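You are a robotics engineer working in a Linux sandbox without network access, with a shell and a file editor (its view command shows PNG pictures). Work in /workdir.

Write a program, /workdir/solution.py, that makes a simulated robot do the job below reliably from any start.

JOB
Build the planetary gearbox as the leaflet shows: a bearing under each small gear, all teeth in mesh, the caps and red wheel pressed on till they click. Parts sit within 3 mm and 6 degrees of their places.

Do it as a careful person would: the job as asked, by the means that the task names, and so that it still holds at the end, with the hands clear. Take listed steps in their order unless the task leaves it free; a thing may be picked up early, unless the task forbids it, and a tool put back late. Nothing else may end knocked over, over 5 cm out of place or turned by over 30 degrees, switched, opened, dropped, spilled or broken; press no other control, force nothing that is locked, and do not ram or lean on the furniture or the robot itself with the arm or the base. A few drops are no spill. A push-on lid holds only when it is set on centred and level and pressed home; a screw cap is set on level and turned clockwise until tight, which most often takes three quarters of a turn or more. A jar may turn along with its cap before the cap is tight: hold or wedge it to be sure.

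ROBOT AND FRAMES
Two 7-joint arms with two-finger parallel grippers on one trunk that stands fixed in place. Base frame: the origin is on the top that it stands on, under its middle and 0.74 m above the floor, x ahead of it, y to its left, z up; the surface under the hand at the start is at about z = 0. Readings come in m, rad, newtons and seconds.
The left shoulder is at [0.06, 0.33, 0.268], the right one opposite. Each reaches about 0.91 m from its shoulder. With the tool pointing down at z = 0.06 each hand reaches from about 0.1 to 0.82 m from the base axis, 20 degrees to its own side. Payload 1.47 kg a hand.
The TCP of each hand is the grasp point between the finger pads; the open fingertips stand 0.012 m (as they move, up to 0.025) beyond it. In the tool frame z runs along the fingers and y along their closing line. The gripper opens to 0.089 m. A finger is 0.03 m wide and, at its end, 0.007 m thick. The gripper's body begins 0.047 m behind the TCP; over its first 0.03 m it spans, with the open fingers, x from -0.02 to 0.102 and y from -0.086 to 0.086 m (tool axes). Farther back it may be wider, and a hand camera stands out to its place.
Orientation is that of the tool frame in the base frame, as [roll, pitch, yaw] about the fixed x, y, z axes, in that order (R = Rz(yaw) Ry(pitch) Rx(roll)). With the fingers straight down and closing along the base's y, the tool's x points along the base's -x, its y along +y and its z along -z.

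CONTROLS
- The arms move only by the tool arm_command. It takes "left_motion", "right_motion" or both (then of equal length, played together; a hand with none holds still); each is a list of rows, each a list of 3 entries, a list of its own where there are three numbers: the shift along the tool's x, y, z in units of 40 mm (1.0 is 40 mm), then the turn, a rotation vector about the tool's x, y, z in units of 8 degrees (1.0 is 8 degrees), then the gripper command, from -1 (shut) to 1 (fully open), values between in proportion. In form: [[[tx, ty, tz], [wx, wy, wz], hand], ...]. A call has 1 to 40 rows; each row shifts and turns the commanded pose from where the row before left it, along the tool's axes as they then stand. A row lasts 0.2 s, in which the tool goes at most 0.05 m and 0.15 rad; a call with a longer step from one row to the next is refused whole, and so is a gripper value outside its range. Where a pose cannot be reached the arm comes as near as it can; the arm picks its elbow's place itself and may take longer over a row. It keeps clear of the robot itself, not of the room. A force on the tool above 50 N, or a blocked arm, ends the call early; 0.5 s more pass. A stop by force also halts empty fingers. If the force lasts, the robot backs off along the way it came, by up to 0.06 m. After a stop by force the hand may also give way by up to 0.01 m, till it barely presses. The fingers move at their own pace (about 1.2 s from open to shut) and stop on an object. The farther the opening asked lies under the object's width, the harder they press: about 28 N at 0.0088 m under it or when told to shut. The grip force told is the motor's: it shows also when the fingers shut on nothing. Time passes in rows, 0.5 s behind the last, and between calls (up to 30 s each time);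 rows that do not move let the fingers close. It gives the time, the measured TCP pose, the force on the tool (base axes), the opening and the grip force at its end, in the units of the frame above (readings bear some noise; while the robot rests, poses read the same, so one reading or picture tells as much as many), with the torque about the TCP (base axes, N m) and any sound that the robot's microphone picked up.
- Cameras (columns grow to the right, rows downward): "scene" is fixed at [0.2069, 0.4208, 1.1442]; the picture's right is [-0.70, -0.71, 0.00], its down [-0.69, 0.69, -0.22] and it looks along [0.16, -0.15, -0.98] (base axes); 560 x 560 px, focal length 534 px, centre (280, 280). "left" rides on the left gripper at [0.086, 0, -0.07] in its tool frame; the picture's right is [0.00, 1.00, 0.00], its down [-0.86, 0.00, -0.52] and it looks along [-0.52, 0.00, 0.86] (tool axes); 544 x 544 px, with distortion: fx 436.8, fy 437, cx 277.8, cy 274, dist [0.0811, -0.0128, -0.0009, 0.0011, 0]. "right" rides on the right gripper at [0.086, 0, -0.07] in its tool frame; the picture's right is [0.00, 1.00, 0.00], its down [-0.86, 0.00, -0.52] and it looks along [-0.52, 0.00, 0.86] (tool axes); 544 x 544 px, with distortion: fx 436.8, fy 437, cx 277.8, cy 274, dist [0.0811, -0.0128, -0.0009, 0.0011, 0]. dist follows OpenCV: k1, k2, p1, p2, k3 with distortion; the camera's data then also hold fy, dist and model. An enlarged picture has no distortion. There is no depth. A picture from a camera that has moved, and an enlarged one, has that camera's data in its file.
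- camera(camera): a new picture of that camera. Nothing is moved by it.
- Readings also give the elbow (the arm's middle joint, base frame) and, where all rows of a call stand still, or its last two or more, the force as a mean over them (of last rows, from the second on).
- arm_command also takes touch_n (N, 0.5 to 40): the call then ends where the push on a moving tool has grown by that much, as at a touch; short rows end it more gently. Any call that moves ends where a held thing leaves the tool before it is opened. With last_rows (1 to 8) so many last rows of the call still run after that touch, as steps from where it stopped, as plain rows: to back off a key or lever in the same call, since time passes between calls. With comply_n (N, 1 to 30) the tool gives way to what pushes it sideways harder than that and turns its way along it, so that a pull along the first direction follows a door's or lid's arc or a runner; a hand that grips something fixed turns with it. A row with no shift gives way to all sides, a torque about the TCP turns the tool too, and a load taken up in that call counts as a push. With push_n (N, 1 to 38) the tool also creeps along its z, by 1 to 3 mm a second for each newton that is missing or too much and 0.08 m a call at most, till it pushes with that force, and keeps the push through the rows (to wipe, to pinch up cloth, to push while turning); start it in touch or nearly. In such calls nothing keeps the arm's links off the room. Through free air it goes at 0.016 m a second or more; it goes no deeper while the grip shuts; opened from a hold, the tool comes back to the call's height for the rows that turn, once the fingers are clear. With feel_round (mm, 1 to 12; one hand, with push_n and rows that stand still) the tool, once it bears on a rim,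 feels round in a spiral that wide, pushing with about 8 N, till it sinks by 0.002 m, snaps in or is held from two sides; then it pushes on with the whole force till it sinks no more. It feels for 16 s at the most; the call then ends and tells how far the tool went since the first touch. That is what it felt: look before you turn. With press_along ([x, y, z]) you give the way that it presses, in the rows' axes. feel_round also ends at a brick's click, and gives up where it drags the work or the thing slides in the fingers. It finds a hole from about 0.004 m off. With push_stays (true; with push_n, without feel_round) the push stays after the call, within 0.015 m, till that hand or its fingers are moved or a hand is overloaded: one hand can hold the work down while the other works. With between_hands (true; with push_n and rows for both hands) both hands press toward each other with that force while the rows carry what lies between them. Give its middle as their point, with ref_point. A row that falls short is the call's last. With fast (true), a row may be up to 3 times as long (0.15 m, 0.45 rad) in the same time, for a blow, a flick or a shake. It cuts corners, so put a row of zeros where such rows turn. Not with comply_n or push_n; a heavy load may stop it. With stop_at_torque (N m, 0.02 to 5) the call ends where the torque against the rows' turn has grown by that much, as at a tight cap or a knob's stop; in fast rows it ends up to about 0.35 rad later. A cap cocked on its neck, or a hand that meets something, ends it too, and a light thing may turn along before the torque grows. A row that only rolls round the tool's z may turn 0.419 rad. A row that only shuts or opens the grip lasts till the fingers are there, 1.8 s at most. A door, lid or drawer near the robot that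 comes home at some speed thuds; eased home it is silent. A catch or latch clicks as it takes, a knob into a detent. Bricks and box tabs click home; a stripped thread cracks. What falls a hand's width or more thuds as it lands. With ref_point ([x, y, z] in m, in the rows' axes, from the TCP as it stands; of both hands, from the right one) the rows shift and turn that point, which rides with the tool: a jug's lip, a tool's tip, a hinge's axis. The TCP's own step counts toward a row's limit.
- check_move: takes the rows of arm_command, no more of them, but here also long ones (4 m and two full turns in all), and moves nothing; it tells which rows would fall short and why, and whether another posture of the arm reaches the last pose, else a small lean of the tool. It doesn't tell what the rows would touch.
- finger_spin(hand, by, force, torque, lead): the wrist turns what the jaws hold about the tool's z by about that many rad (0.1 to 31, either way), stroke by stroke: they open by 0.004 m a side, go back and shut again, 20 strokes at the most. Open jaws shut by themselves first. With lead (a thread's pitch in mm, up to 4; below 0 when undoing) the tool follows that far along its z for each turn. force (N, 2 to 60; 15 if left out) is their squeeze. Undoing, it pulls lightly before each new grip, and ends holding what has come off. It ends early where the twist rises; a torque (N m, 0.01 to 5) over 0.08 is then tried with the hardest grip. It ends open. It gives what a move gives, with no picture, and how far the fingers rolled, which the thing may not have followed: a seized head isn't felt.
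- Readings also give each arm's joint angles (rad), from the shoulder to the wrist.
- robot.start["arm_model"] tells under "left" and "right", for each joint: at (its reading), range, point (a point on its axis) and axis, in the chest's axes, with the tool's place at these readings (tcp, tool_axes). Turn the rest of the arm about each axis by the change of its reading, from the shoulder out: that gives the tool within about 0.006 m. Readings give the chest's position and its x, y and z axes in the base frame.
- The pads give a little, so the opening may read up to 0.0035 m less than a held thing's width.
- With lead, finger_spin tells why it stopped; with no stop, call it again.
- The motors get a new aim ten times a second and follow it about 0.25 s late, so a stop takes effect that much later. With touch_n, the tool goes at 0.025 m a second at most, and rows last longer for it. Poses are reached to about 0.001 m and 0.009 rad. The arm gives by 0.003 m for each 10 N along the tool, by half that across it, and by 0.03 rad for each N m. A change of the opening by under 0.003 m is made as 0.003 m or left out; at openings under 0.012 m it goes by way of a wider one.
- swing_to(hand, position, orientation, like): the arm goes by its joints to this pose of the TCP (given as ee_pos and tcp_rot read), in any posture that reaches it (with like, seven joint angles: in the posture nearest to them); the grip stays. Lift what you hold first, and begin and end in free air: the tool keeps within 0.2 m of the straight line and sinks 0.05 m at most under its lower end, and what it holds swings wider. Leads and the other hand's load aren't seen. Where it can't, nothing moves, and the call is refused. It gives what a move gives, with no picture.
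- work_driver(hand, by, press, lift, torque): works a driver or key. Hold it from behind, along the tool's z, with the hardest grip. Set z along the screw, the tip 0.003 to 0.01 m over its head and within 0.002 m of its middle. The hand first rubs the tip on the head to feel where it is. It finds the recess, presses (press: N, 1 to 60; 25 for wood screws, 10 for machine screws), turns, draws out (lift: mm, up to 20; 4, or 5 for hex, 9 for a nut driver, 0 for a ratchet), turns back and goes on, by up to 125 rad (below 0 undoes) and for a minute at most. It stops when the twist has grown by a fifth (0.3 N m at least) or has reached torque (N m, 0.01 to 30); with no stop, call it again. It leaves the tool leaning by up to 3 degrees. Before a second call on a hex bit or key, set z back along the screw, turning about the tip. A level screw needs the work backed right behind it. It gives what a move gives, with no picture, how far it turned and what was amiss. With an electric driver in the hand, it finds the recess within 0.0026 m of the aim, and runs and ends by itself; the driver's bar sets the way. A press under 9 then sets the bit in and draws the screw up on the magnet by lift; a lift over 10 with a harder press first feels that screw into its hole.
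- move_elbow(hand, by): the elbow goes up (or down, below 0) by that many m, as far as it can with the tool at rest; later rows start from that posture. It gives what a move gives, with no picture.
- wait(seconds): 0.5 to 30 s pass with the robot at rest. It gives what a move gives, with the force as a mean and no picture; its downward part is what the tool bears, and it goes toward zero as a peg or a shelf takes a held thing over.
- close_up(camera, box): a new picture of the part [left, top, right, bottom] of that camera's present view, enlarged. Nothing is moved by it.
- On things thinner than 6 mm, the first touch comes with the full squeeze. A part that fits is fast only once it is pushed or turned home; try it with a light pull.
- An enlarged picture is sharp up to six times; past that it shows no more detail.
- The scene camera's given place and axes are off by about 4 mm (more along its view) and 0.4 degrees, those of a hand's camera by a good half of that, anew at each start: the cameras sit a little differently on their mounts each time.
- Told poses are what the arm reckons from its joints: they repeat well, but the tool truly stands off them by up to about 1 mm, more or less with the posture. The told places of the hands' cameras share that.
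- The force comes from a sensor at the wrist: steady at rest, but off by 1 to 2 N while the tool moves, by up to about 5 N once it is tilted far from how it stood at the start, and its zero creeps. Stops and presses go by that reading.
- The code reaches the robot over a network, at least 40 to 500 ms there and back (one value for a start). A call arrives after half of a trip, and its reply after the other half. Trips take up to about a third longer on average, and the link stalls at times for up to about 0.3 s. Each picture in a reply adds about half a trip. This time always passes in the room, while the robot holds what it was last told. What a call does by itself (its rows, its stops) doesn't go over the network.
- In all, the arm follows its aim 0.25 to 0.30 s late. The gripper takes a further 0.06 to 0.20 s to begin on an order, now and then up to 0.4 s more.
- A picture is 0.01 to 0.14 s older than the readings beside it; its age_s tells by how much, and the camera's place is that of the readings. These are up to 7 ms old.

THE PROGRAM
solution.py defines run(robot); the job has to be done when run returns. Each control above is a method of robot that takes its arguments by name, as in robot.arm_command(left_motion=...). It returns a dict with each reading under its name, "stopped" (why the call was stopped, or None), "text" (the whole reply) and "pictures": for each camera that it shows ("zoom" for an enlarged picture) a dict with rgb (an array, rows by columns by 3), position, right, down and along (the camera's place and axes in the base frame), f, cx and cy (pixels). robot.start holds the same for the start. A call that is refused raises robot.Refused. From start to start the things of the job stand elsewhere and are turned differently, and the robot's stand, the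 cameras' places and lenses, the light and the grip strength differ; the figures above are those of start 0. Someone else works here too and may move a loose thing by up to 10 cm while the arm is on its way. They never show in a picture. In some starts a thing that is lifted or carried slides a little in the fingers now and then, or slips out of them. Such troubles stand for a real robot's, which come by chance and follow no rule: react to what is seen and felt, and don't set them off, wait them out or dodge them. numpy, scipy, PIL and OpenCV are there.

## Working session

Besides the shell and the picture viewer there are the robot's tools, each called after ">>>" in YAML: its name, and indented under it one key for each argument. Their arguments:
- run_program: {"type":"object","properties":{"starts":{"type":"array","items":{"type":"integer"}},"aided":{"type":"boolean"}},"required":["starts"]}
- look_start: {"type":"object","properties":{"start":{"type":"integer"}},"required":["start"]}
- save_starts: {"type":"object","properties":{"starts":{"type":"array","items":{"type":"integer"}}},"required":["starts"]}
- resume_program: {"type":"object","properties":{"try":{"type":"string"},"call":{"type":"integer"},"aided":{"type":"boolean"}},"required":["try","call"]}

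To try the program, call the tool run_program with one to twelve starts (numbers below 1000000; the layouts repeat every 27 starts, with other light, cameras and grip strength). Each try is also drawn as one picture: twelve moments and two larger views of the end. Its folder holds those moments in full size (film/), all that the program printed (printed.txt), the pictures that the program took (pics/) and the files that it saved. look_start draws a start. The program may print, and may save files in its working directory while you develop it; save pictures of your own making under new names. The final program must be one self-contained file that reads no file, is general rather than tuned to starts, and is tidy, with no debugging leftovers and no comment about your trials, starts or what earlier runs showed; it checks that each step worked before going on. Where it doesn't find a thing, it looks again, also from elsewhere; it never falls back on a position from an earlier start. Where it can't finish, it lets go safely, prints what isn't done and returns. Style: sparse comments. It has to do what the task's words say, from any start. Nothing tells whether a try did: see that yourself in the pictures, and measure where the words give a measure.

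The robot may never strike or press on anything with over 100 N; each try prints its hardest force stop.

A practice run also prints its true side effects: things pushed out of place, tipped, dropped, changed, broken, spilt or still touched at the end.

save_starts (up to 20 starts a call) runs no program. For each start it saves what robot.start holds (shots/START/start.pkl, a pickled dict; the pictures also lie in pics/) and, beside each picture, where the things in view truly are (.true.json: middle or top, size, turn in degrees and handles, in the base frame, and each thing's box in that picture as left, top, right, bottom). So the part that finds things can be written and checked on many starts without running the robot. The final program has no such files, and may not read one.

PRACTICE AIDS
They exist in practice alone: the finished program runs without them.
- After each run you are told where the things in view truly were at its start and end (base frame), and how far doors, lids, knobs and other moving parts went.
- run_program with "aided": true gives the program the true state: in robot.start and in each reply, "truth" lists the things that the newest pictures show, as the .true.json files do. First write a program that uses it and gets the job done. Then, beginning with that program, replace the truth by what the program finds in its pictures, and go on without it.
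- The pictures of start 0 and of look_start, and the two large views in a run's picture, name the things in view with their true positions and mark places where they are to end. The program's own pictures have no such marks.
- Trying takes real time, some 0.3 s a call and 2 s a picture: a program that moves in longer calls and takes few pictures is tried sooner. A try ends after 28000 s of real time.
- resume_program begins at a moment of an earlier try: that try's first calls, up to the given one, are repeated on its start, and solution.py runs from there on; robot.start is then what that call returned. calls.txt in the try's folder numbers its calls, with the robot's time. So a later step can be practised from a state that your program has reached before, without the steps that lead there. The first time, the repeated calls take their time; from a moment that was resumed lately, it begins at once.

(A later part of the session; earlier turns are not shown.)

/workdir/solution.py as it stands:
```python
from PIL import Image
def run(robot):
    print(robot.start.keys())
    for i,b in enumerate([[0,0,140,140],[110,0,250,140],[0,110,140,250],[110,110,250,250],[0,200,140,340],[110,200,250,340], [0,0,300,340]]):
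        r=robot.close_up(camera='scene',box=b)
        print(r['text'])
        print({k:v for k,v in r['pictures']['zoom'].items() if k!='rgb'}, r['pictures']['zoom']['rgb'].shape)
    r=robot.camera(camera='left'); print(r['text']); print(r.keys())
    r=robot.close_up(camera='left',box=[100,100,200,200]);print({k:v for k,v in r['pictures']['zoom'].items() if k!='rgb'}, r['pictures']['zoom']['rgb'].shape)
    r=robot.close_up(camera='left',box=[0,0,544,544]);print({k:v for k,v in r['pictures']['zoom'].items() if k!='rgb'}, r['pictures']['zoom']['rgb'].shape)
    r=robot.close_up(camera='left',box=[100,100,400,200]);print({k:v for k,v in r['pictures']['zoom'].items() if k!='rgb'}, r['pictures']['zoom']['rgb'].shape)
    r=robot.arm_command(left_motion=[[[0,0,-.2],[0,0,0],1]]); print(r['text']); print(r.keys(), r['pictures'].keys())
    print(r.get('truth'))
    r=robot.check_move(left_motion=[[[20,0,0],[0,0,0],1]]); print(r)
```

View /workdir/tmp/lay.png

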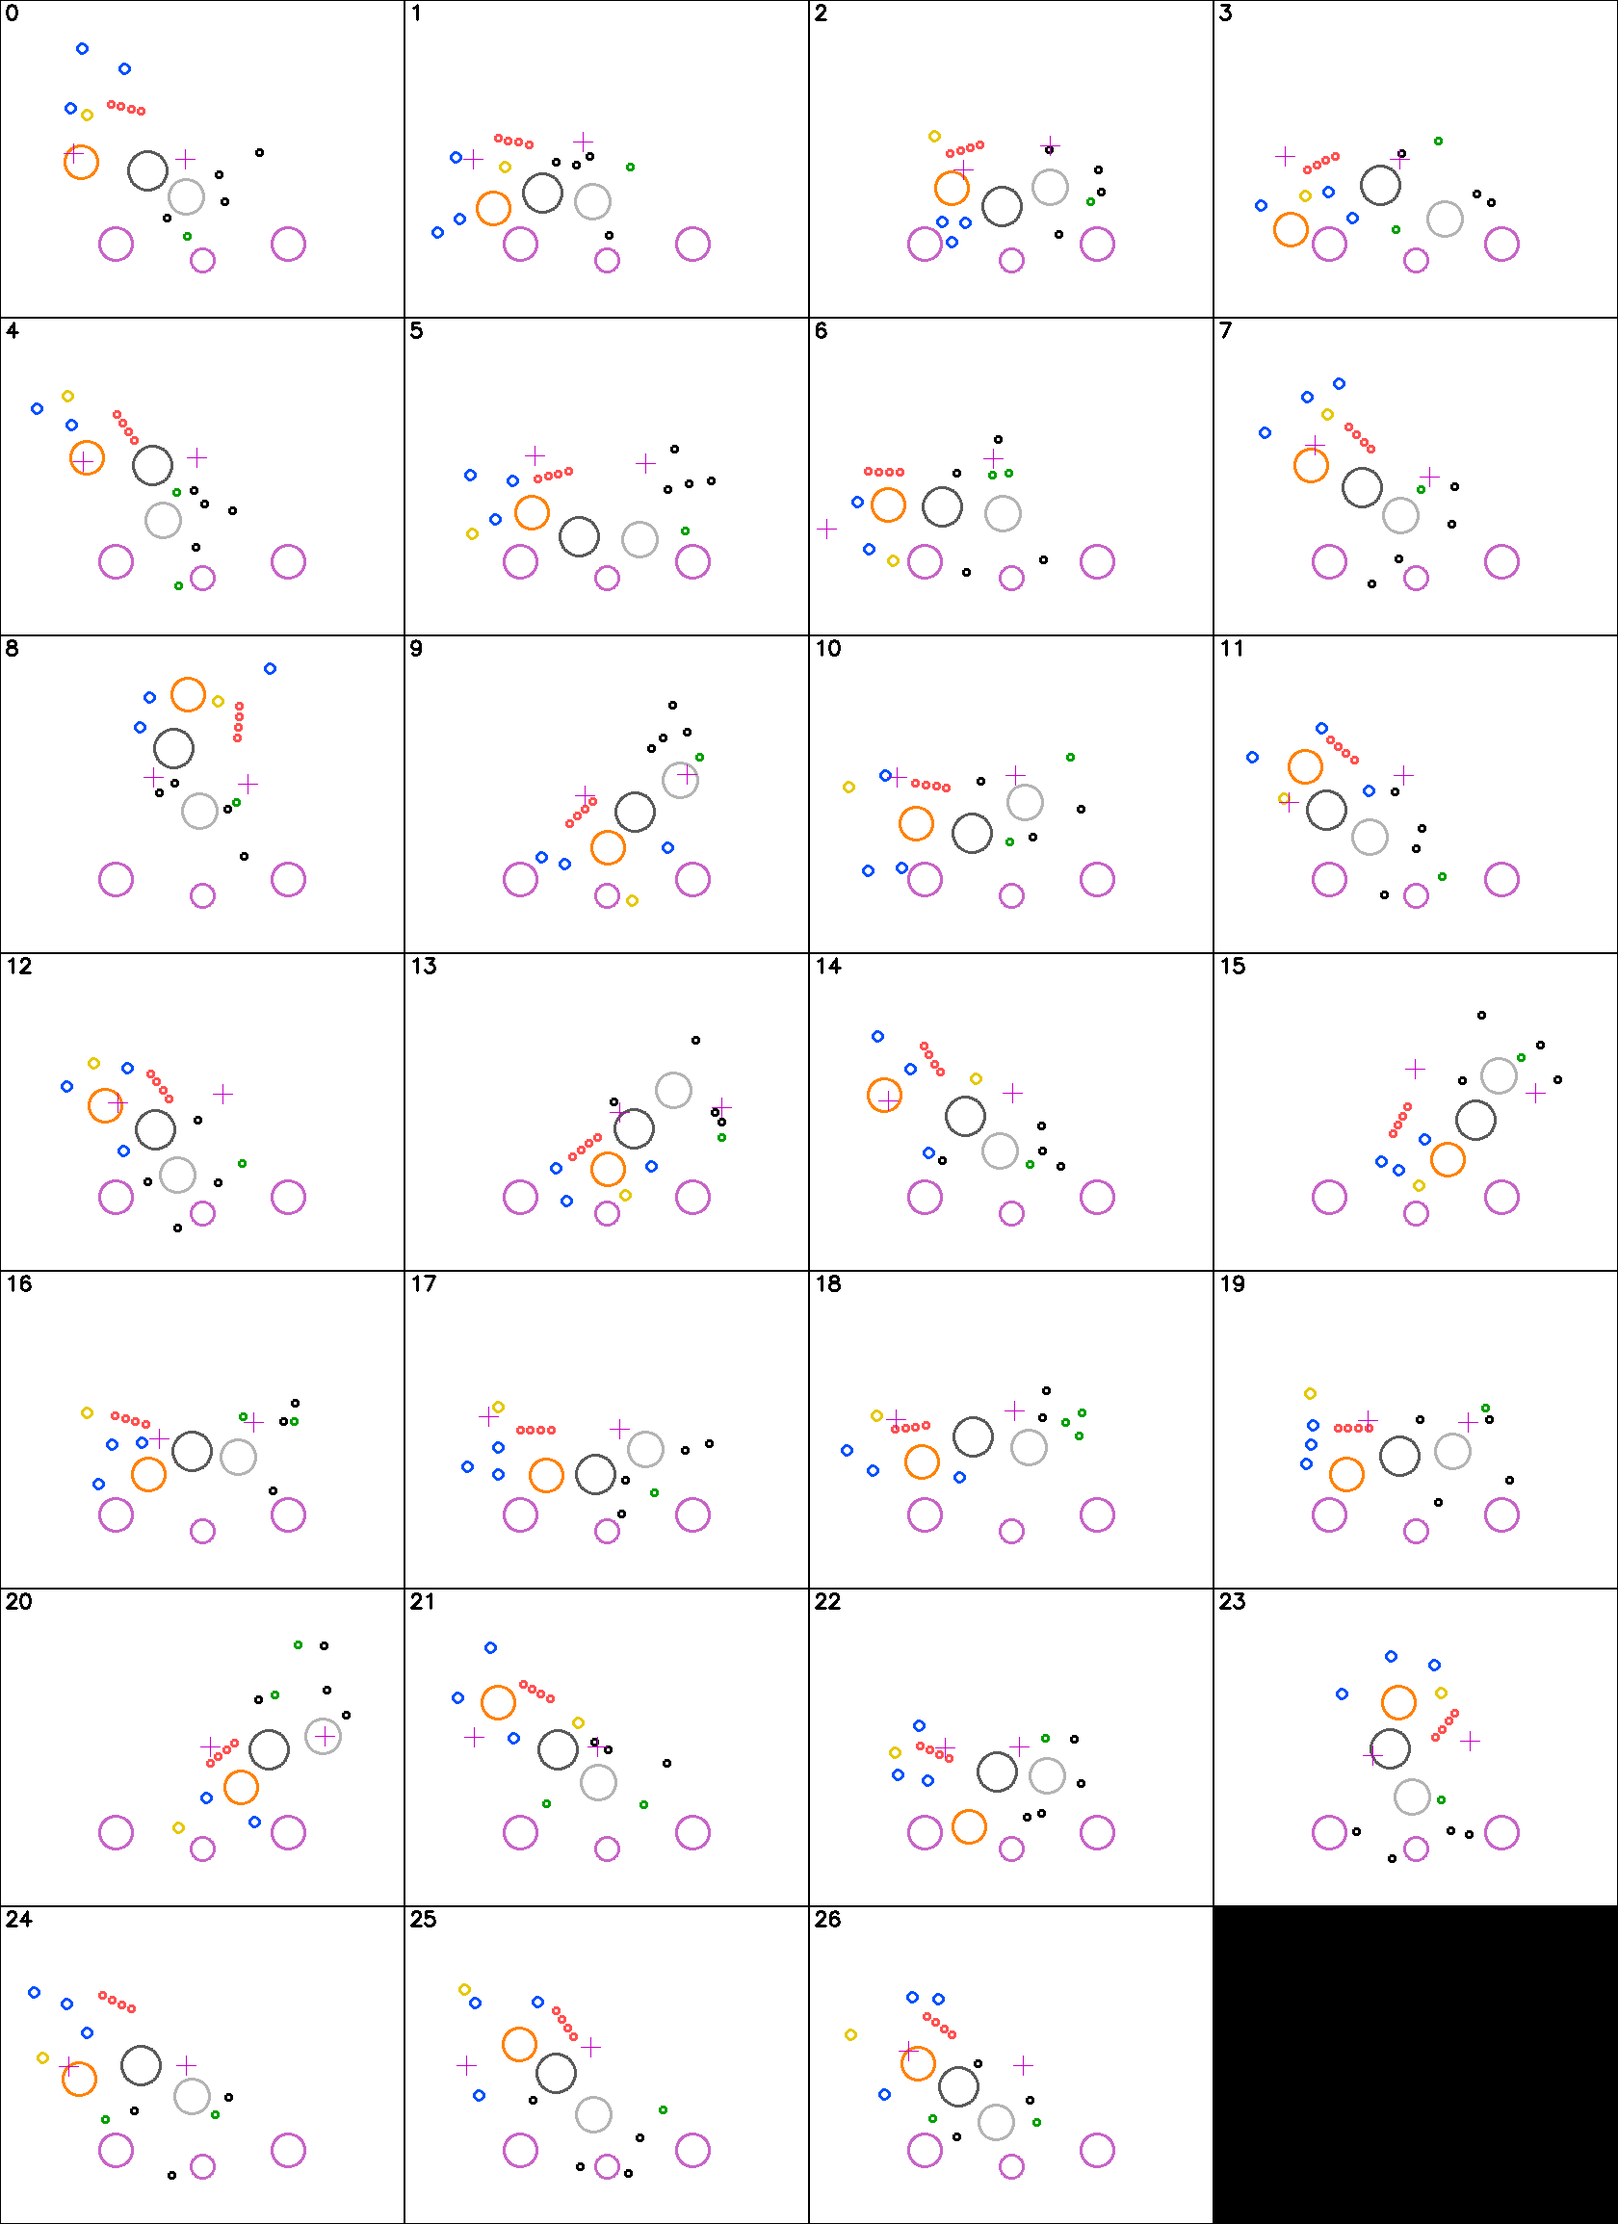

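View /workdir/runs/003_start16/film.png

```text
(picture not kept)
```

```bash
cd /workdir; python3 -c "
from PIL import Image
im=Image.new('RGB',(560*3,560*2))
for i,k in enumerate([1,2,7,3,4,5]):
    im.paste(Image.open(f'runs/003_start16/pics/00{k}_zoom.png'),(560*(i%3),560*(i//3)))
im.save('tmp/a.png')
"
```

```text
(no output)
```

View /workdir/tmp/a.png

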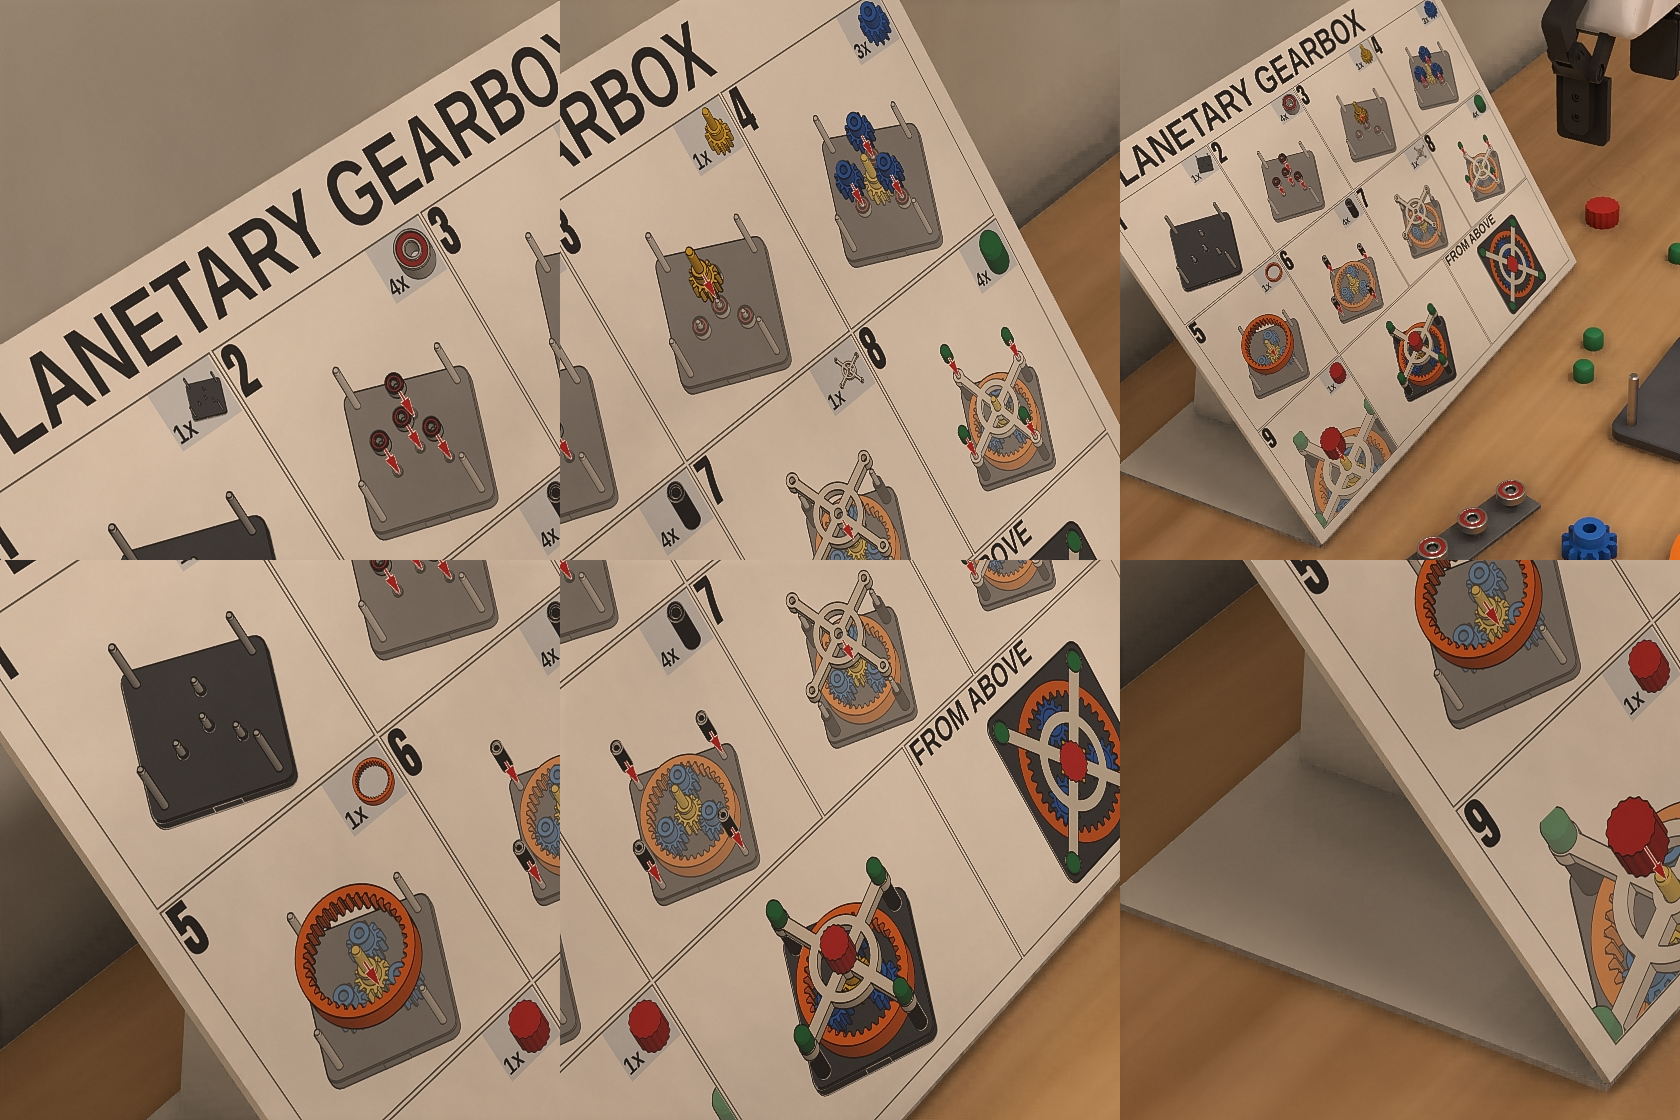

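```bash
cd /workdir; mkdir -p dev; cat > dev/x0.py <<'E'
import numpy as np, pickle, cv2
from scipy.spatial.transform import Rotation as Rot
def Rz(a): return Rot.from_rotvec([0,0,a]).as_matrix()
def Ry(a): return Rot.from_rotvec([0,a,0]).as_matrix()
DOWN=np.diag([-1.,1,-1])
class X:
    def __init__(s,robot):
        s.r=robot; s.st=dict(robot.start); s.g={'left':1,'right':1}; s.n=0
    def up(s,r):
        s.st.update({k:v for k,v in r.items()}); return r
    def pose(s,h): return np.array(s.st[h+'_ee_pos']),Rot.from_euler('xyz',s.st[h+'_tcp_rot']).as_matrix()
    def rows(s,h,p,R,step=.04):
        p0,R0=s.pose(h); w=Rot.from_matrix(R0.T@R).as_rotvec()
        n=int(max(1,np.ceil(np.linalg.norm(p-p0)/step),np.ceil(np.linalg.norm(w)/.14)))
        return [[((R0@Rot.from_rotvec(w*i/n).as_matrix()).T@(p-p0)/n/.04).tolist(),(w/n/np.radians(8)).tolist(),s.g[h]] for i in range(n)]
    def go(s,h,p,R,step=.04,**k):
        p=np.array(p,float)
        r=s.up(s.r.arm_command(**{h+'_motion':s.rows(h,p,R,step)},**k))
        p1,R1=s.pose(h)
        print(h,'go',p.round(4),'err mm',((p1-p)*1e3).round(1),'mrad',(Rot.from_matrix(R1@R.T).as_rotvec()*1e3).round(0),r['stopped'],r[h+'_joint angles'],r[h+'_wrist_force'],r['clock'])
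        return r
    def grip(s,h,gap):
        s.g[h]=float(np.clip(gap/.0889*2-1,-1,1))
        r=s.up(s.r.arm_command(**{h+'_motion':[[[0,0,0],[0,0,0],s.g[h]]]}))
        print('grip',gap,r[h+'_finger_gap'],r[h+'_gripper_force'],r['stopped'],r['clock']); return r
    def zoom(s,h,P,half,name):
        p,R=s.pose(h)
        if h=='scene': raise
        c=p+R@[.0857,0,-.0711]; M=np.array([[0,1,0],[-.856,0,-.5168],[-.5168,0,.856]])@R.T
        q=M@(np.array(P)-c); u=q[:2]/q[2]; u=u*(1+.0811*(u@u))*437+[277.8,274]; hw=max(45,half/q[2]*437)
        b=np.clip([u[0]-hw,u[1]-hw,u[0]+hw,u[1]+hw],0,544)
        z=s.r.close_up(camera=h,box=[int(v) for v in b])['pictures']['zoom']
        z['tool']=(p,R); z['gap']=s.st[h+'_finger_gap']
        pickle.dump(z,open(name+'.pkl','wb')); return z
def things(r,name): return [t for t in r['truth'] if t['name']==name]
E
cat dev/x0.py > solution.py; cat >> solution.py <<'E'
def run(robot):
    x=X(robot); T=robot.start
    def view(h,P,yaw,d,half,name,tilt=0):
        R=Rz(yaw)@Ry(tilt)@DOWN
        p=np.array(P)-R[:,2]*d
        x.go(h,p,R); x.zoom(h,P,half,name)
    h='left'
    for i in range(3): x.go(h,*x.pose(h))
    x.go('right',[.3,-.4,.3],DOWN)
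    b=np.array(things(T,'gearbox base')[0]['centre']); b[2]=.02
    x.go(h,[b[0],b[1],.25],DOWN)
    for i,yaw in enumerate([0,-1,-2]):
        view(h,b,yaw,.11,.11,f'base{i}'); x.zoom(h,b,.045,f'pins{i}')
    view(h,b,-1,.11,.045,'pins3',tilt=-.5)
    x.zoom(h,b+[.06,.06,.025],.035,'post0')
    x.go(h,[b[0],b[1],.15],DOWN)
    R=DOWN; p=np.array([b[0],b[1],.15])
    for i in range(3): x.go(h,p,R)
    for d in ([.0003,0,0],[0,.0003,0],[-.0005,0,0],[0,-.001,0],[0,0,.001]):
        p=p+d; x.go(h,p,R)
    for n,half,z in (('ring gear',.075,.016),('planet gear',.028,.015),('sun gear',.035,.025),('ball bearing',.018,.016)):
        P=np.array(things(T,n)[1 if n=='planet gear' else 0]['centre']); P[2]=z
        view(h,P,0,.1,half,n[:3]+'0')
        view(h,P,0,.1,half,n[:3]+'1',tilt=-.55)
        view(h,P,0,.1,half,n[:3]+'2',tilt=.55)
    x.go(h,[.35,.35,.3],DOWN)
    h='right'
    for n,half,z,P in (('cover frame',.1,.016,None),('spacer',.02,.015,(.422,-.313)),('locking cap',.016,.008,None),('wheel',.03,.008,(.53,-.2))):
        P=np.array(list(P or things(T,n)[0]['centre'][:2])+[z])
        view(h,P,0,.12,half,n[:3]+'0')
        view(h,P,0,.12,half,n[:3]+'1',tilt=-.55)
        if n=='cover frame': view(h,P,0,.12,half,n[:3]+'2',tilt=.55)
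    for g in (.05,.03,.02,.01,0): x.grip(h,g)
E
```

```text
(no output)
```

>>> run_program:
  starts: [16]
  aided: true

```text
start 16: the program ran to its end; ended at 97 s after 74 calls; force stops 0; side effects: none; picture: runs/004_start16/film.png
truly, at the start (base frame, m): gearbox base middle [0.307, 0.04, 0.03], turned -90.0 degrees; ball bearing middle [0.441, 0.334, 0.016], turned -104.0 degrees; ball bearing middle [0.431, 0.296, 0.016], turned -104.0 degrees; ball bearing middle [0.421, 0.257, 0.016], turned -104.0 degrees; ball bearing middle [0.411, 0.218, 0.016], turned -104.0 degrees; sun gear middle [0.452, 0.443, 0.025], turned -53.0 degrees; planet gear middle [0.18, 0.4, 0.013], turned 34.0 degrees; planet gear middle [0.338, 0.233, 0.013], turned -18.0 degrees; planet gear middle [0.33, 0.348, 0.013], turned 25.0 degrees; ring gear middle [0.216, 0.205, 0.008], turned -91.0 degrees; spacer middle [0.153, -0.273, 0.015], turned 69.0 degrees; spacer middle [0.422, -0.313, 0.015], turned -11.0 degrees; spacer middle [0.489, -0.358, 0.015], turned 19.0 degrees; cover frame middle [0.284, -0.14, 0.014], turned -80.0 degrees; locking cap middle [0.44, -0.156, 0.008], turned -23.0 degrees; locking cap middle [0.419, -0.352, 0.008], turned -129.0 degrees
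truly, at the end (base frame, m): gearbox base middle [0.307, 0.04, 0.03], turned -90.0 degrees; ball bearing middle [0.441, 0.334, 0.016], turned -104.0 degrees; ball bearing middle [0.431, 0.296, 0.016], turned -104.0 degrees; ball bearing middle [0.421, 0.257, 0.016], turned -104.0 degrees; ball bearing middle [0.411, 0.218, 0.016], turned -104.0 degrees; sun gear middle [0.452, 0.443, 0.025], turned -53.0 degrees; planet gear middle [0.338, 0.233, 0.013], turned -18.0 degrees; planet gear middle [0.33, 0.348, 0.013], turned 25.0 degrees; ring gear middle [0.216, 0.205, 0.008], turned -91.0 degrees; spacer middle [0.153, -0.273, 0.015], turned 69.0 degrees; spacer middle [0.422, -0.313, 0.015], turned -11.0 degrees; cover frame middle [0.284, -0.14, 0.014], turned -80.0 degrees; locking cap middle [0.44, -0.156, 0.008], turned -23.0 degrees; locking cap middle [0.419, -0.352, 0.008], turned -129.0 degrees; locking cap middle [0.449, 0.006, 0.008], turned 159.0 degrees; locking cap middle [0.436, 0.051, 0.008], turned -108.0 degrees
, 1.817, -2.496] [-0.2, 0.0, 0.2] 48.2
left go [0.3997 0.443  0.1103] err mm [ 0.3  0.  -0.9] mrad [ 7. -3.  3.] None [0.724, -1.73, -1.506, 2.892, -1.81, 1.251, -2.649] [0.2, 0.6, -0.5] 50.4
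left go [0.5043 0.443  0.1103] err mm [ 0.2 -0.4  0.3] mrad [-10.  -2.   0.] None [2.037, -1.278, -1.627, 1.555, -1.021, 2.011, -2.656] [0.3, 0.1, -0.3] 53.4
left go [0.441 0.334 0.116] err mm [-1.2 -0.1 -0.3] mrad [ 6. -1. -1.] None [1.597, -1.347, -1.342, 2.412, -1.258, 1.557, -2.251] [0.1, 0.3, 0.1] 55.6
left go [0.3887 0.334  0.1013] err mm [0.7 0.1 0.1] mrad [ 3. -0.  0.] None [0.974, -1.552, -1.447, 3.018, -1.88, 1.22, -2.21] [0.2, 0.4, 0.1] 57.8
left go [0.4933 0.334  0.1013] err mm [-0.1  0.4 -1. ] mrad [-6.  6. -5.] None [2.152, -1.292, -1.623, 1.672, -0.941, 1.927, -2.435] [-0.5, 0.1, -0.3] 60.8
left go [0.35 0.35 0.3 ] err mm [-1.3 -0.4  0. ] mrad [ 7. -9.  2.] None [1.454, -1.318, -0.761, 2.32, -0.803, 1.92, -2.257] [0.2, 0.1, 0.3] 63.6
right go [ 0.284 -0.14   0.136] err mm [-0.5  0.5  0.1] mrad [ 0. -2.  0.] None [1.375, -0.609, -0.688, 2.759, -0.471, 0.932, -2.065] [-0.3, 0.1, -0.1] 66.3
right go [ 0.2213 -0.14    0.1183] err mm [0.  0.2 0.1] mrad [ 3. -3. -2.] None [1.283, -0.86, -0.079, 3.133, -0.819, 0.843, -1.358] [-1.0, 0.3, -0.1] 68.7
right go [ 0.3467 -0.14    0.1183] err mm [-0.6 -1.2 -0.2] mrad [1. 2. 5.] None [1.52, 0.316, -1.138, 2.192, 0.459, 1.4, -3.039] [1.1, 0.3, 0.8] 72.6
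right go [ 0.422 -0.313  0.135] err mm [0.4 1.6 0.1] mrad [-7.  5.  1.] None [1.161, -0.456, -1.089, 2.532, -0.524, 0.909, -2.679] [0.0, 0.2, 0.1] 75.8
right go [ 0.3593 -0.313   0.1173] err mm [ 1.1 -0.3  0.5] mrad [ 1. -7. -3.] None [0.424, -0.798, -0.775, 3.122, -1.398, 0.36, -2.183] [-0.8, 0.2, -0.3] 79.0
right go [ 0.44  -0.156  0.128] err mm [-0.3  1.7 -0.1] mrad [-4.  5.  7.] None [1.415, -0.038, -0.979, 2.375, -0.047, 0.794, -2.679] [0.4, 0.5, 0.1] 81.3
right go [ 0.3773 -0.156   0.1103] err mm [-1.2 -1.2  0.3] mrad [ 9. -5. -5.] None [0.976, -0.361, -0.501, 2.85, -1.377, 0.408, -1.422] [-0.8, 0.2, -0.3] 83.7
right go [ 0.53  -0.2    0.128] err mm [-0.2  0.  -0.6] mrad [-6.  3. -2.] None [1.063, 0.272, -0.827, 2.112, 0.257, 0.864, -3.056] [0.0, 0.4, 0.0] 86.9
right go [ 0.4673 -0.2     0.1103] err mm [-0.2  0.4  0.3] mrad [ 3. -3. -3.] None [0.963, -0.108, -0.757, 2.644, -1.405, 0.175, -1.595] [-0.9, 0.3, -0.3] 89.3
grip 0.05 0.05 0.1 None 91.5
grip 0.03 0.0299 0.0 None 93.0
grip 0.02 0.0202 0.1 None 94.3
grip 0.01 0.0101 0.0 None 95.6
grip 0 0.0 22.7 None 97.0
```

```bash
cd /workdir; head -32 runs/004_start16/printed.txt | cut -c1-170; ls runs/004_start16; cat > dev/mont.py <<'E'
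import sys,pickle,cv2,numpy as np
def load(f):
    if f.endswith('.pkl'): return pickle.load(open(f,'rb'))['rgb'][...,::-1]
    return cv2.imread(f)
cols=int(sys.argv[1]); size=int(sys.argv[2]); fs=sys.argv[3:]
ims=[cv2.resize(load(f),(size,size),interpolation=cv2.INTER_AREA).copy() for f in fs]
for im,f in zip(ims,fs): cv2.putText(im,f.split('/')[-1][:-4],(3,14),0,.45,(255,255,255),1)
while len(ims)%cols: ims.append(ims[0]*0)
cv2.imwrite('/workdir/tmp/a.png',np.vstack([np.hstack(ims[i:i+cols]) for i in range(0,len(ims),cols)]))
E
cd runs/004_start16; python3 ../../dev/mont.py 3 544 base0.pkl pins0.pkl pins3.pkl post0.pkl rin0.pkl rin2.pkl pla0.pkl pla1.pkl pla2.pkl
```

```text
left go [0.3545 0.166  0.3251] err mm [0. 0. 0.] mrad [0. 0. 0.] None [1.077, -0.543, -0.431, 2.213, -0.22, 1.435, -2.409] [-0.1, 0.2, 0.0] 0.9
left go [0.3545 0.166  0.3251] err mm [0. 0. 0.] mrad [0. 0. 0.] None [1.077, -0.543, -0.431, 2.213, -0.22, 1.435, -2.409] [0.0, 0.1, -0.1] 2.0
left go [0.3545 0.166  0.3251] err mm [0. 0. 0.] mrad [0. 0. 0.] None [1.077, -0.543, -0.431, 2.213, -0.22, 1.435, -2.409] [0.1, 0.1, -0.1] 3.0
right go [ 0.3 -0.4  0.3] err mm [-0.2 -1.3  0.1] mrad [ 2. -4. -0.] None [0.935, -1.21, -0.654, 2.429, -0.623, 1.787, -2.627] [-0.4, -0.2, 0.2] 5.1
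left go [0.307 0.04  0.25 ] err mm [-0.4 -0.7  0.3] mrad [ 2. -0. -1.] None [1.183, -0.325, -0.284, 2.292, -0.099, 1.166, -2.189] [0.3, 0.3, 0.3] 7.0
left go [0.307 0.04  0.13 ] err mm [0.3 0.5 0. ] mrad [ 2.  2. -1.] None [1.171, -0.154, -0.305, 2.506, -0.066, 0.785, -2.227] [0.2, 0.5, -0.2] 8.7
left go [0.307 0.04  0.13 ] err mm [ 0.2  0.1 -0.1] mrad [-1. -2.  1.] None [1.822, -0.253, -0.953, 2.501, -0.288, 0.808, -3.054] [0.1, 0.3, 0.3] 12.3
left go [0.307 0.04  0.13 ] err mm [-0.2  0.  -1.1] mrad [ -2.   1. 228.] None [2.665, -1.869, -1.143, 2.372, -1.478, 2.077, -3.06] [-0.1, 0.3, 0.1] 15.8
left go [0.2785 0.0844 0.1165] err mm [-0.5 -0.3  0.8] mrad [-1.  1. -3.] None [1.855, -1.717, -1.389, 2.976, -1.731, 1.356, -2.447] [0.0, 0.3, 0.3] 19.1
left go [0.307 0.04  0.15 ] err mm [ 0.7  0.5 -0.4] mrad [2. 0. 5.] None [2.471, -1.307, -1.262, 2.368, -1.168, 1.59, -1.393] [-0.1, 0.3, -0.2] 22.6
left go [0.307 0.04  0.15 ] err mm [-0.5  0.4 -0.1] mrad [1. 0. 4.] None [2.47, -1.309, -1.26, 2.372, -1.168, 1.59, -1.393] [-0.1, 0.3, 0.1] 23.8
left go [0.307 0.04  0.15 ] err mm [ 0.4 -0.6 -0.3] mrad [ 0. -0. -6.] None [2.473, -1.307, -1.262, 2.368, -1.169, 1.59, -1.401] [0.0, 0.2, 0.3] 24.9
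left go [0.307 0.04  0.15 ] err mm [-0.3  0.3  1. ] mrad [-0. -1.  3.] None [2.47, -1.306, -1.257, 2.372, -1.166, 1.59, -1.393] [0.1, 0.0, 0.1] 25.9
left go [0.3073 0.04   0.15  ] err mm [1. 0. 0.] mrad [-0. -0.  3.] None [2.471, -1.306, -1.262, 2.368, -1.168, 1.588, -1.396] [0.1, 0.1, 0.1] 27.0
left go [0.3073 0.0403 0.15  ] err mm [-0.6  0.2 -0.3] mrad [-1. -2. -5.] None [2.47, -1.307, -1.26, 2.374, -1.168, 1.588, -1.401] [0.2, 0.1, 0.2] 28.1
left go [0.3068 0.0403 0.15  ] err mm [ 0.   0.2 -0.3] mrad [-1. -0.  4.] None [2.468, -1.306, -1.26, 2.374, -1.166, 1.587, -1.393] [0.1, -0.2, 0.0] 29.2
left go [0.3068 0.0393 0.15  ] err mm [ 0.5 -0.2  0.9] mrad [-2.  0. -6.] None [2.473, -1.304, -1.26, 2.367, -1.166, 1.588, -1.401] [0.0, 0.1, 0.0] 30.2
left go [0.3068 0.0393 0.151 ] err mm [-0.5 -0.4 -0.5] mrad [ 0. -2.  4.] None [2.475, -1.302, -1.26, 2.368, -1.164, 1.585, -1.391] [0.2, 0.2, 0.2] 31.4
left go [0.216 0.205 0.116] err mm [ 0.1 -0.5  0.3] mrad [-4. -3.  4.] None [1.735, -1.674, -1.054, 2.974, -1.08, 1.751, -1.553] [0.2, 0.2, 0.3] 33.3
left go [0.1637 0.205  0.1013] err mm [26.8 -0.3  8.8] mrad [  6. 279.  -1.] None [1.977, -2.014, -0.951, 3.163, -1.227, 2.101, -1.279] [0.4, 0.2, 0.0] 35.4
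left go [0.2683 0.205  0.1013] err mm [ 0.1  0.9 -0.7] mrad [ 1.  7. -2.] None [1.963, -1.662, -1.401, 2.463, -0.937, 1.876, -1.724] [0.1, 0.3, 0.1] 38.0
left go [0.338 0.233 0.115] err mm [-0.1 -0.4  0.6] mrad [ 2. -4.  4.] None [1.782, -1.662, -1.213, 2.676, -1.293, 1.812, -1.806] [0.3, 0.1, 0.2] 40.2
left go [0.2857 0.233  0.1003] err mm [11.  -0.7  3.1] mrad [  1. 117.   0.] None [1.388, -1.684, -1.171, 3.161, -1.597, 1.6, -1.765] [0.0, 0.4, 0.5] 42.6
left go [0.3903 0.233  0.1003] err mm [-0.3 -0.1 -0.3] mrad [-4.  7.  1.] None [2.096, -1.497, -1.459, 2.068, -0.949, 1.897, -2.012] [-0.1, 0.6, 0.0] 45.7
left go [0.452 0.443 0.125] err mm [0.4 0.5 1.3] mrad [-2.  0. -2.] None [1.48, -1.599, -1.265, 2.288, -1.388, 1.817, -2.496] [-0.2, 0.0, 0.2] 48.2
left go [0.3997 0.443  0.1103] err mm [ 0.3  0.  -0.9] mrad [ 7. -3.  3.] None [0.724, -1.73, -1.506, 2.892, -1.81, 1.251, -2.649] [0.2, 0.6, -0.5] 50.4
left go [0.5043 0.443  0.1103] err mm [ 0.2 -0.4  0.3] mrad [-10.  -2.   0.] None [2.037, -1.278, -1.627, 1.555, -1.021, 2.011, -2.656] [0.3, 0.1, -0.3] 53.4
left go [0.441 0.334 0.116] err mm [-1.2 -0.1 -0.3] mrad [ 6. -1. -1.] None [1.597, -1.347, -1.342, 2.412, -1.258, 1.557, -2.251] [0.1, 0.3, 0.1] 55.6
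left go [0.3887 0.334  0.1013] err mm [0.7 0.1 0.1] mrad [ 3. -0.  0.] None [0.974, -1.552, -1.447, 3.018, -1.88, 1.22, -2.21] [0.2, 0.4, 0.1] 57.8
left go [0.4933 0.334  0.1013] err mm [-0.1  0.4 -1. ] mrad [-6.  6. -5.] None [2.152, -1.292, -1.623, 1.672, -0.941, 1.927, -2.435] [-0.5, 0.1, -0.3] 60.8
left go [0.35 0.35 0.3 ] err mm [-1.3 -0.4  0. ] mrad [ 7. -9.  2.] None [1.454, -1.318, -0.761, 2.32, -0.803, 1.92, -2.257] [0.2, 0.1, 0.3] 63.6
right go [ 0.284 -0.14   0.136] err mm [-0.5  0.5  0.1] mrad [ 0. -2.  0.] None [1.375, -0.609, -0.688, 2.759, -0.471, 0.932, -2.065] [-0.3, 0.1, -0.1] 66.3
bal0.pkl
bal1.pkl
bal2.pkl
base0.pkl
base1.pkl
base2.pkl
calls.txt
cov0.pkl
cov1.pkl
cov2.pkl
film
film.png
loc0.pkl
loc1.pkl
pics
pins0.pkl
pins1.pkl
pins2.pkl
pins3.pkl
pla0.pkl
pla1.pkl
pla2.pkl
post0.pkl
printed.txt
rin0.pkl
rin1.pkl
rin2.pkl
solution.py
spa0.pkl
spa1.pkl
sun0.pkl
sun1.pkl
sun2.pkl
whe0.pkl
whe1.pkl
```

View /workdir/tmp/a.png

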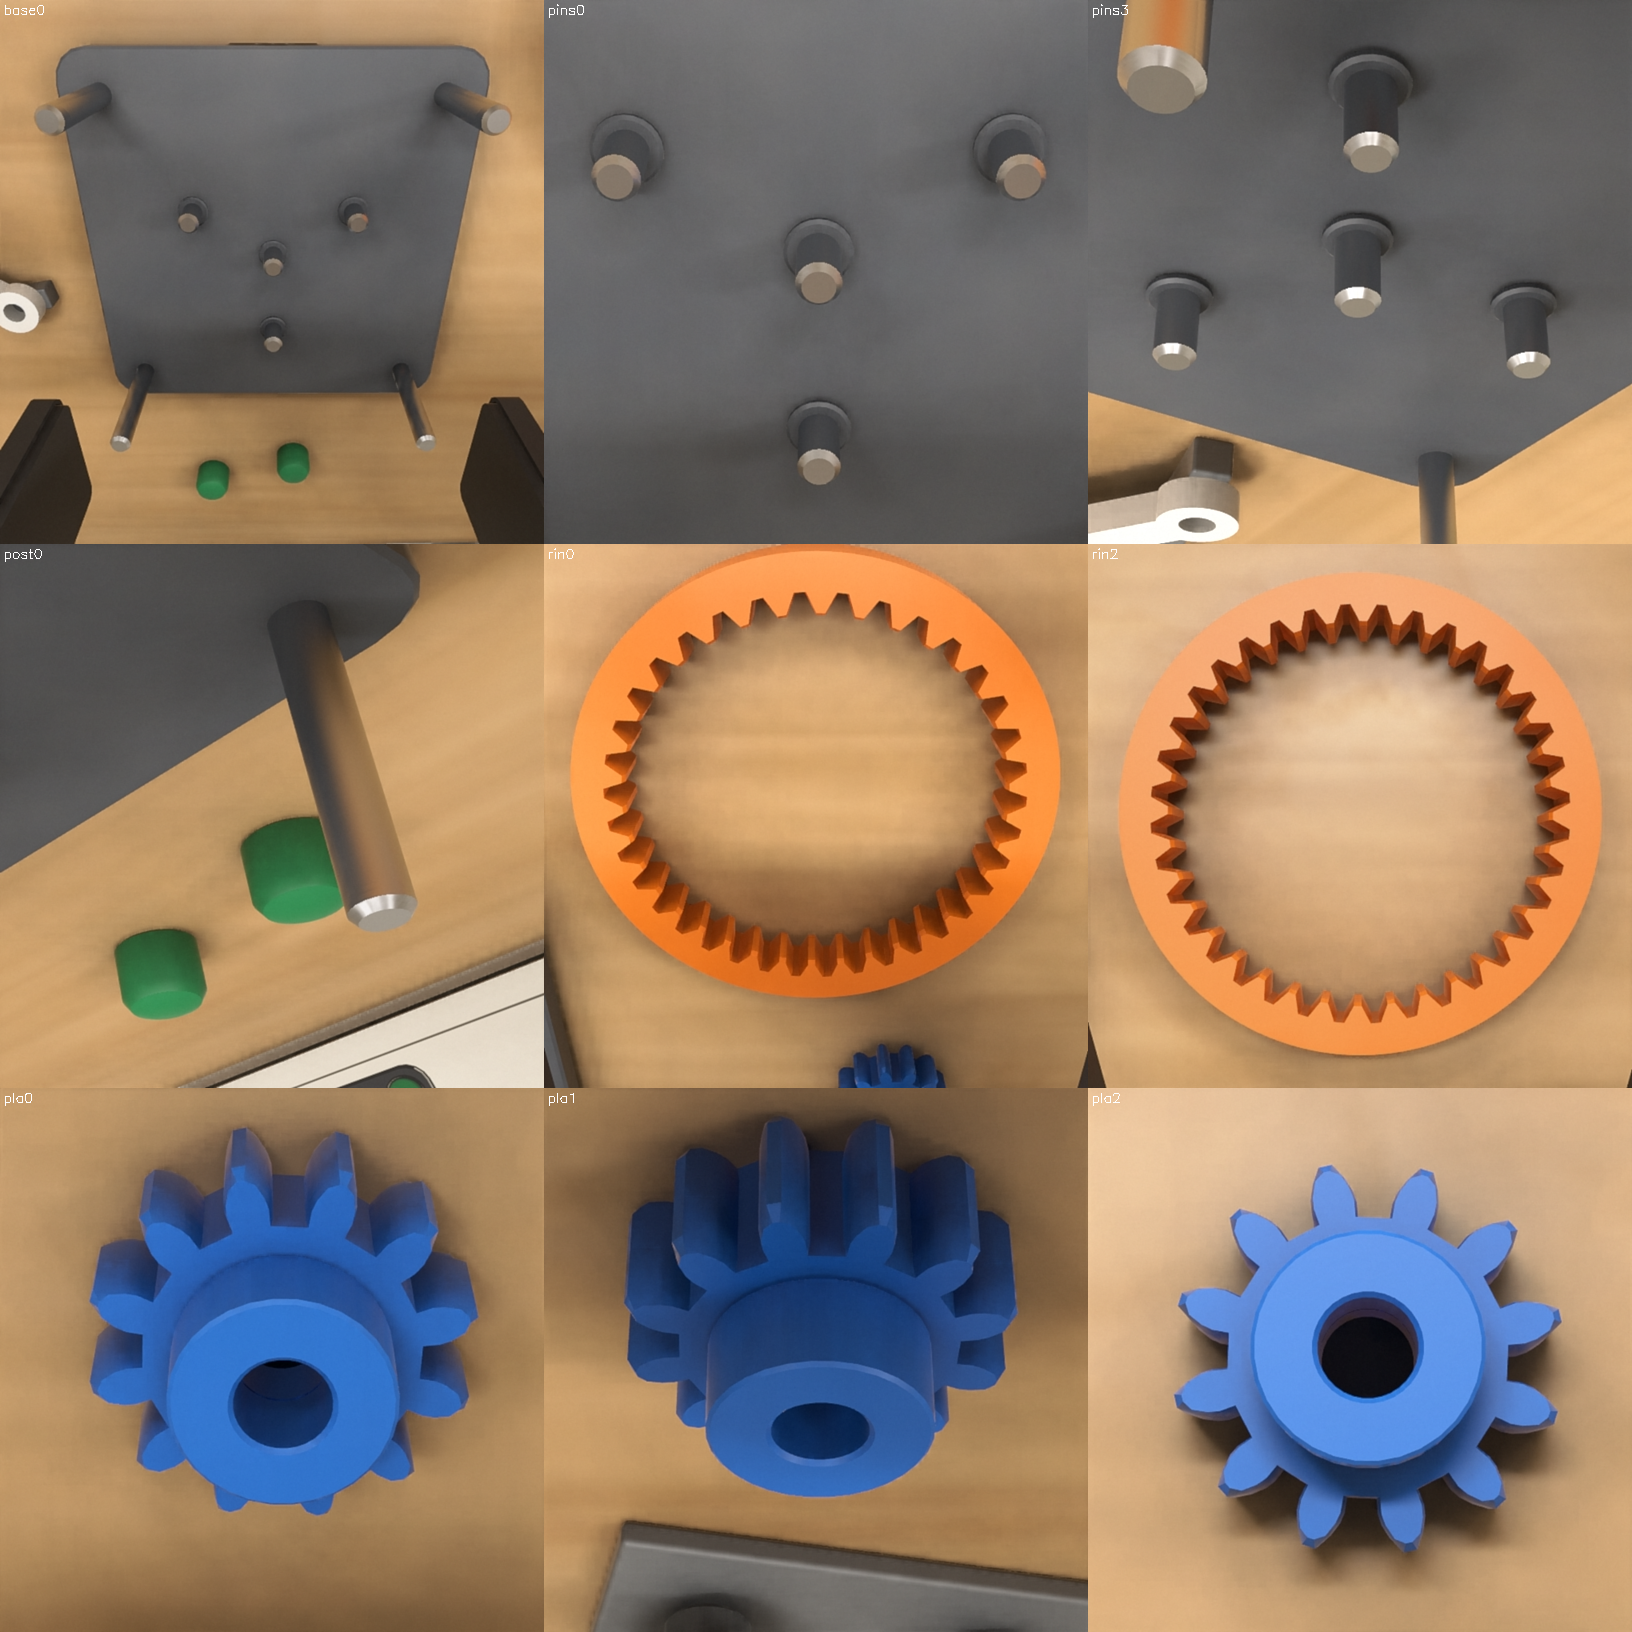

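```bash
cd /workdir/runs/004_start16; python3 ../../dev/mont.py 4 408 sun0.pkl sun1.pkl bal0.pkl bal1.pkl bal2.pkl cov0.pkl cov2.pkl spa0.pkl spa1.pkl loc0.pkl whe0.pkl whe1.pkl
```

```text
(no output)
```

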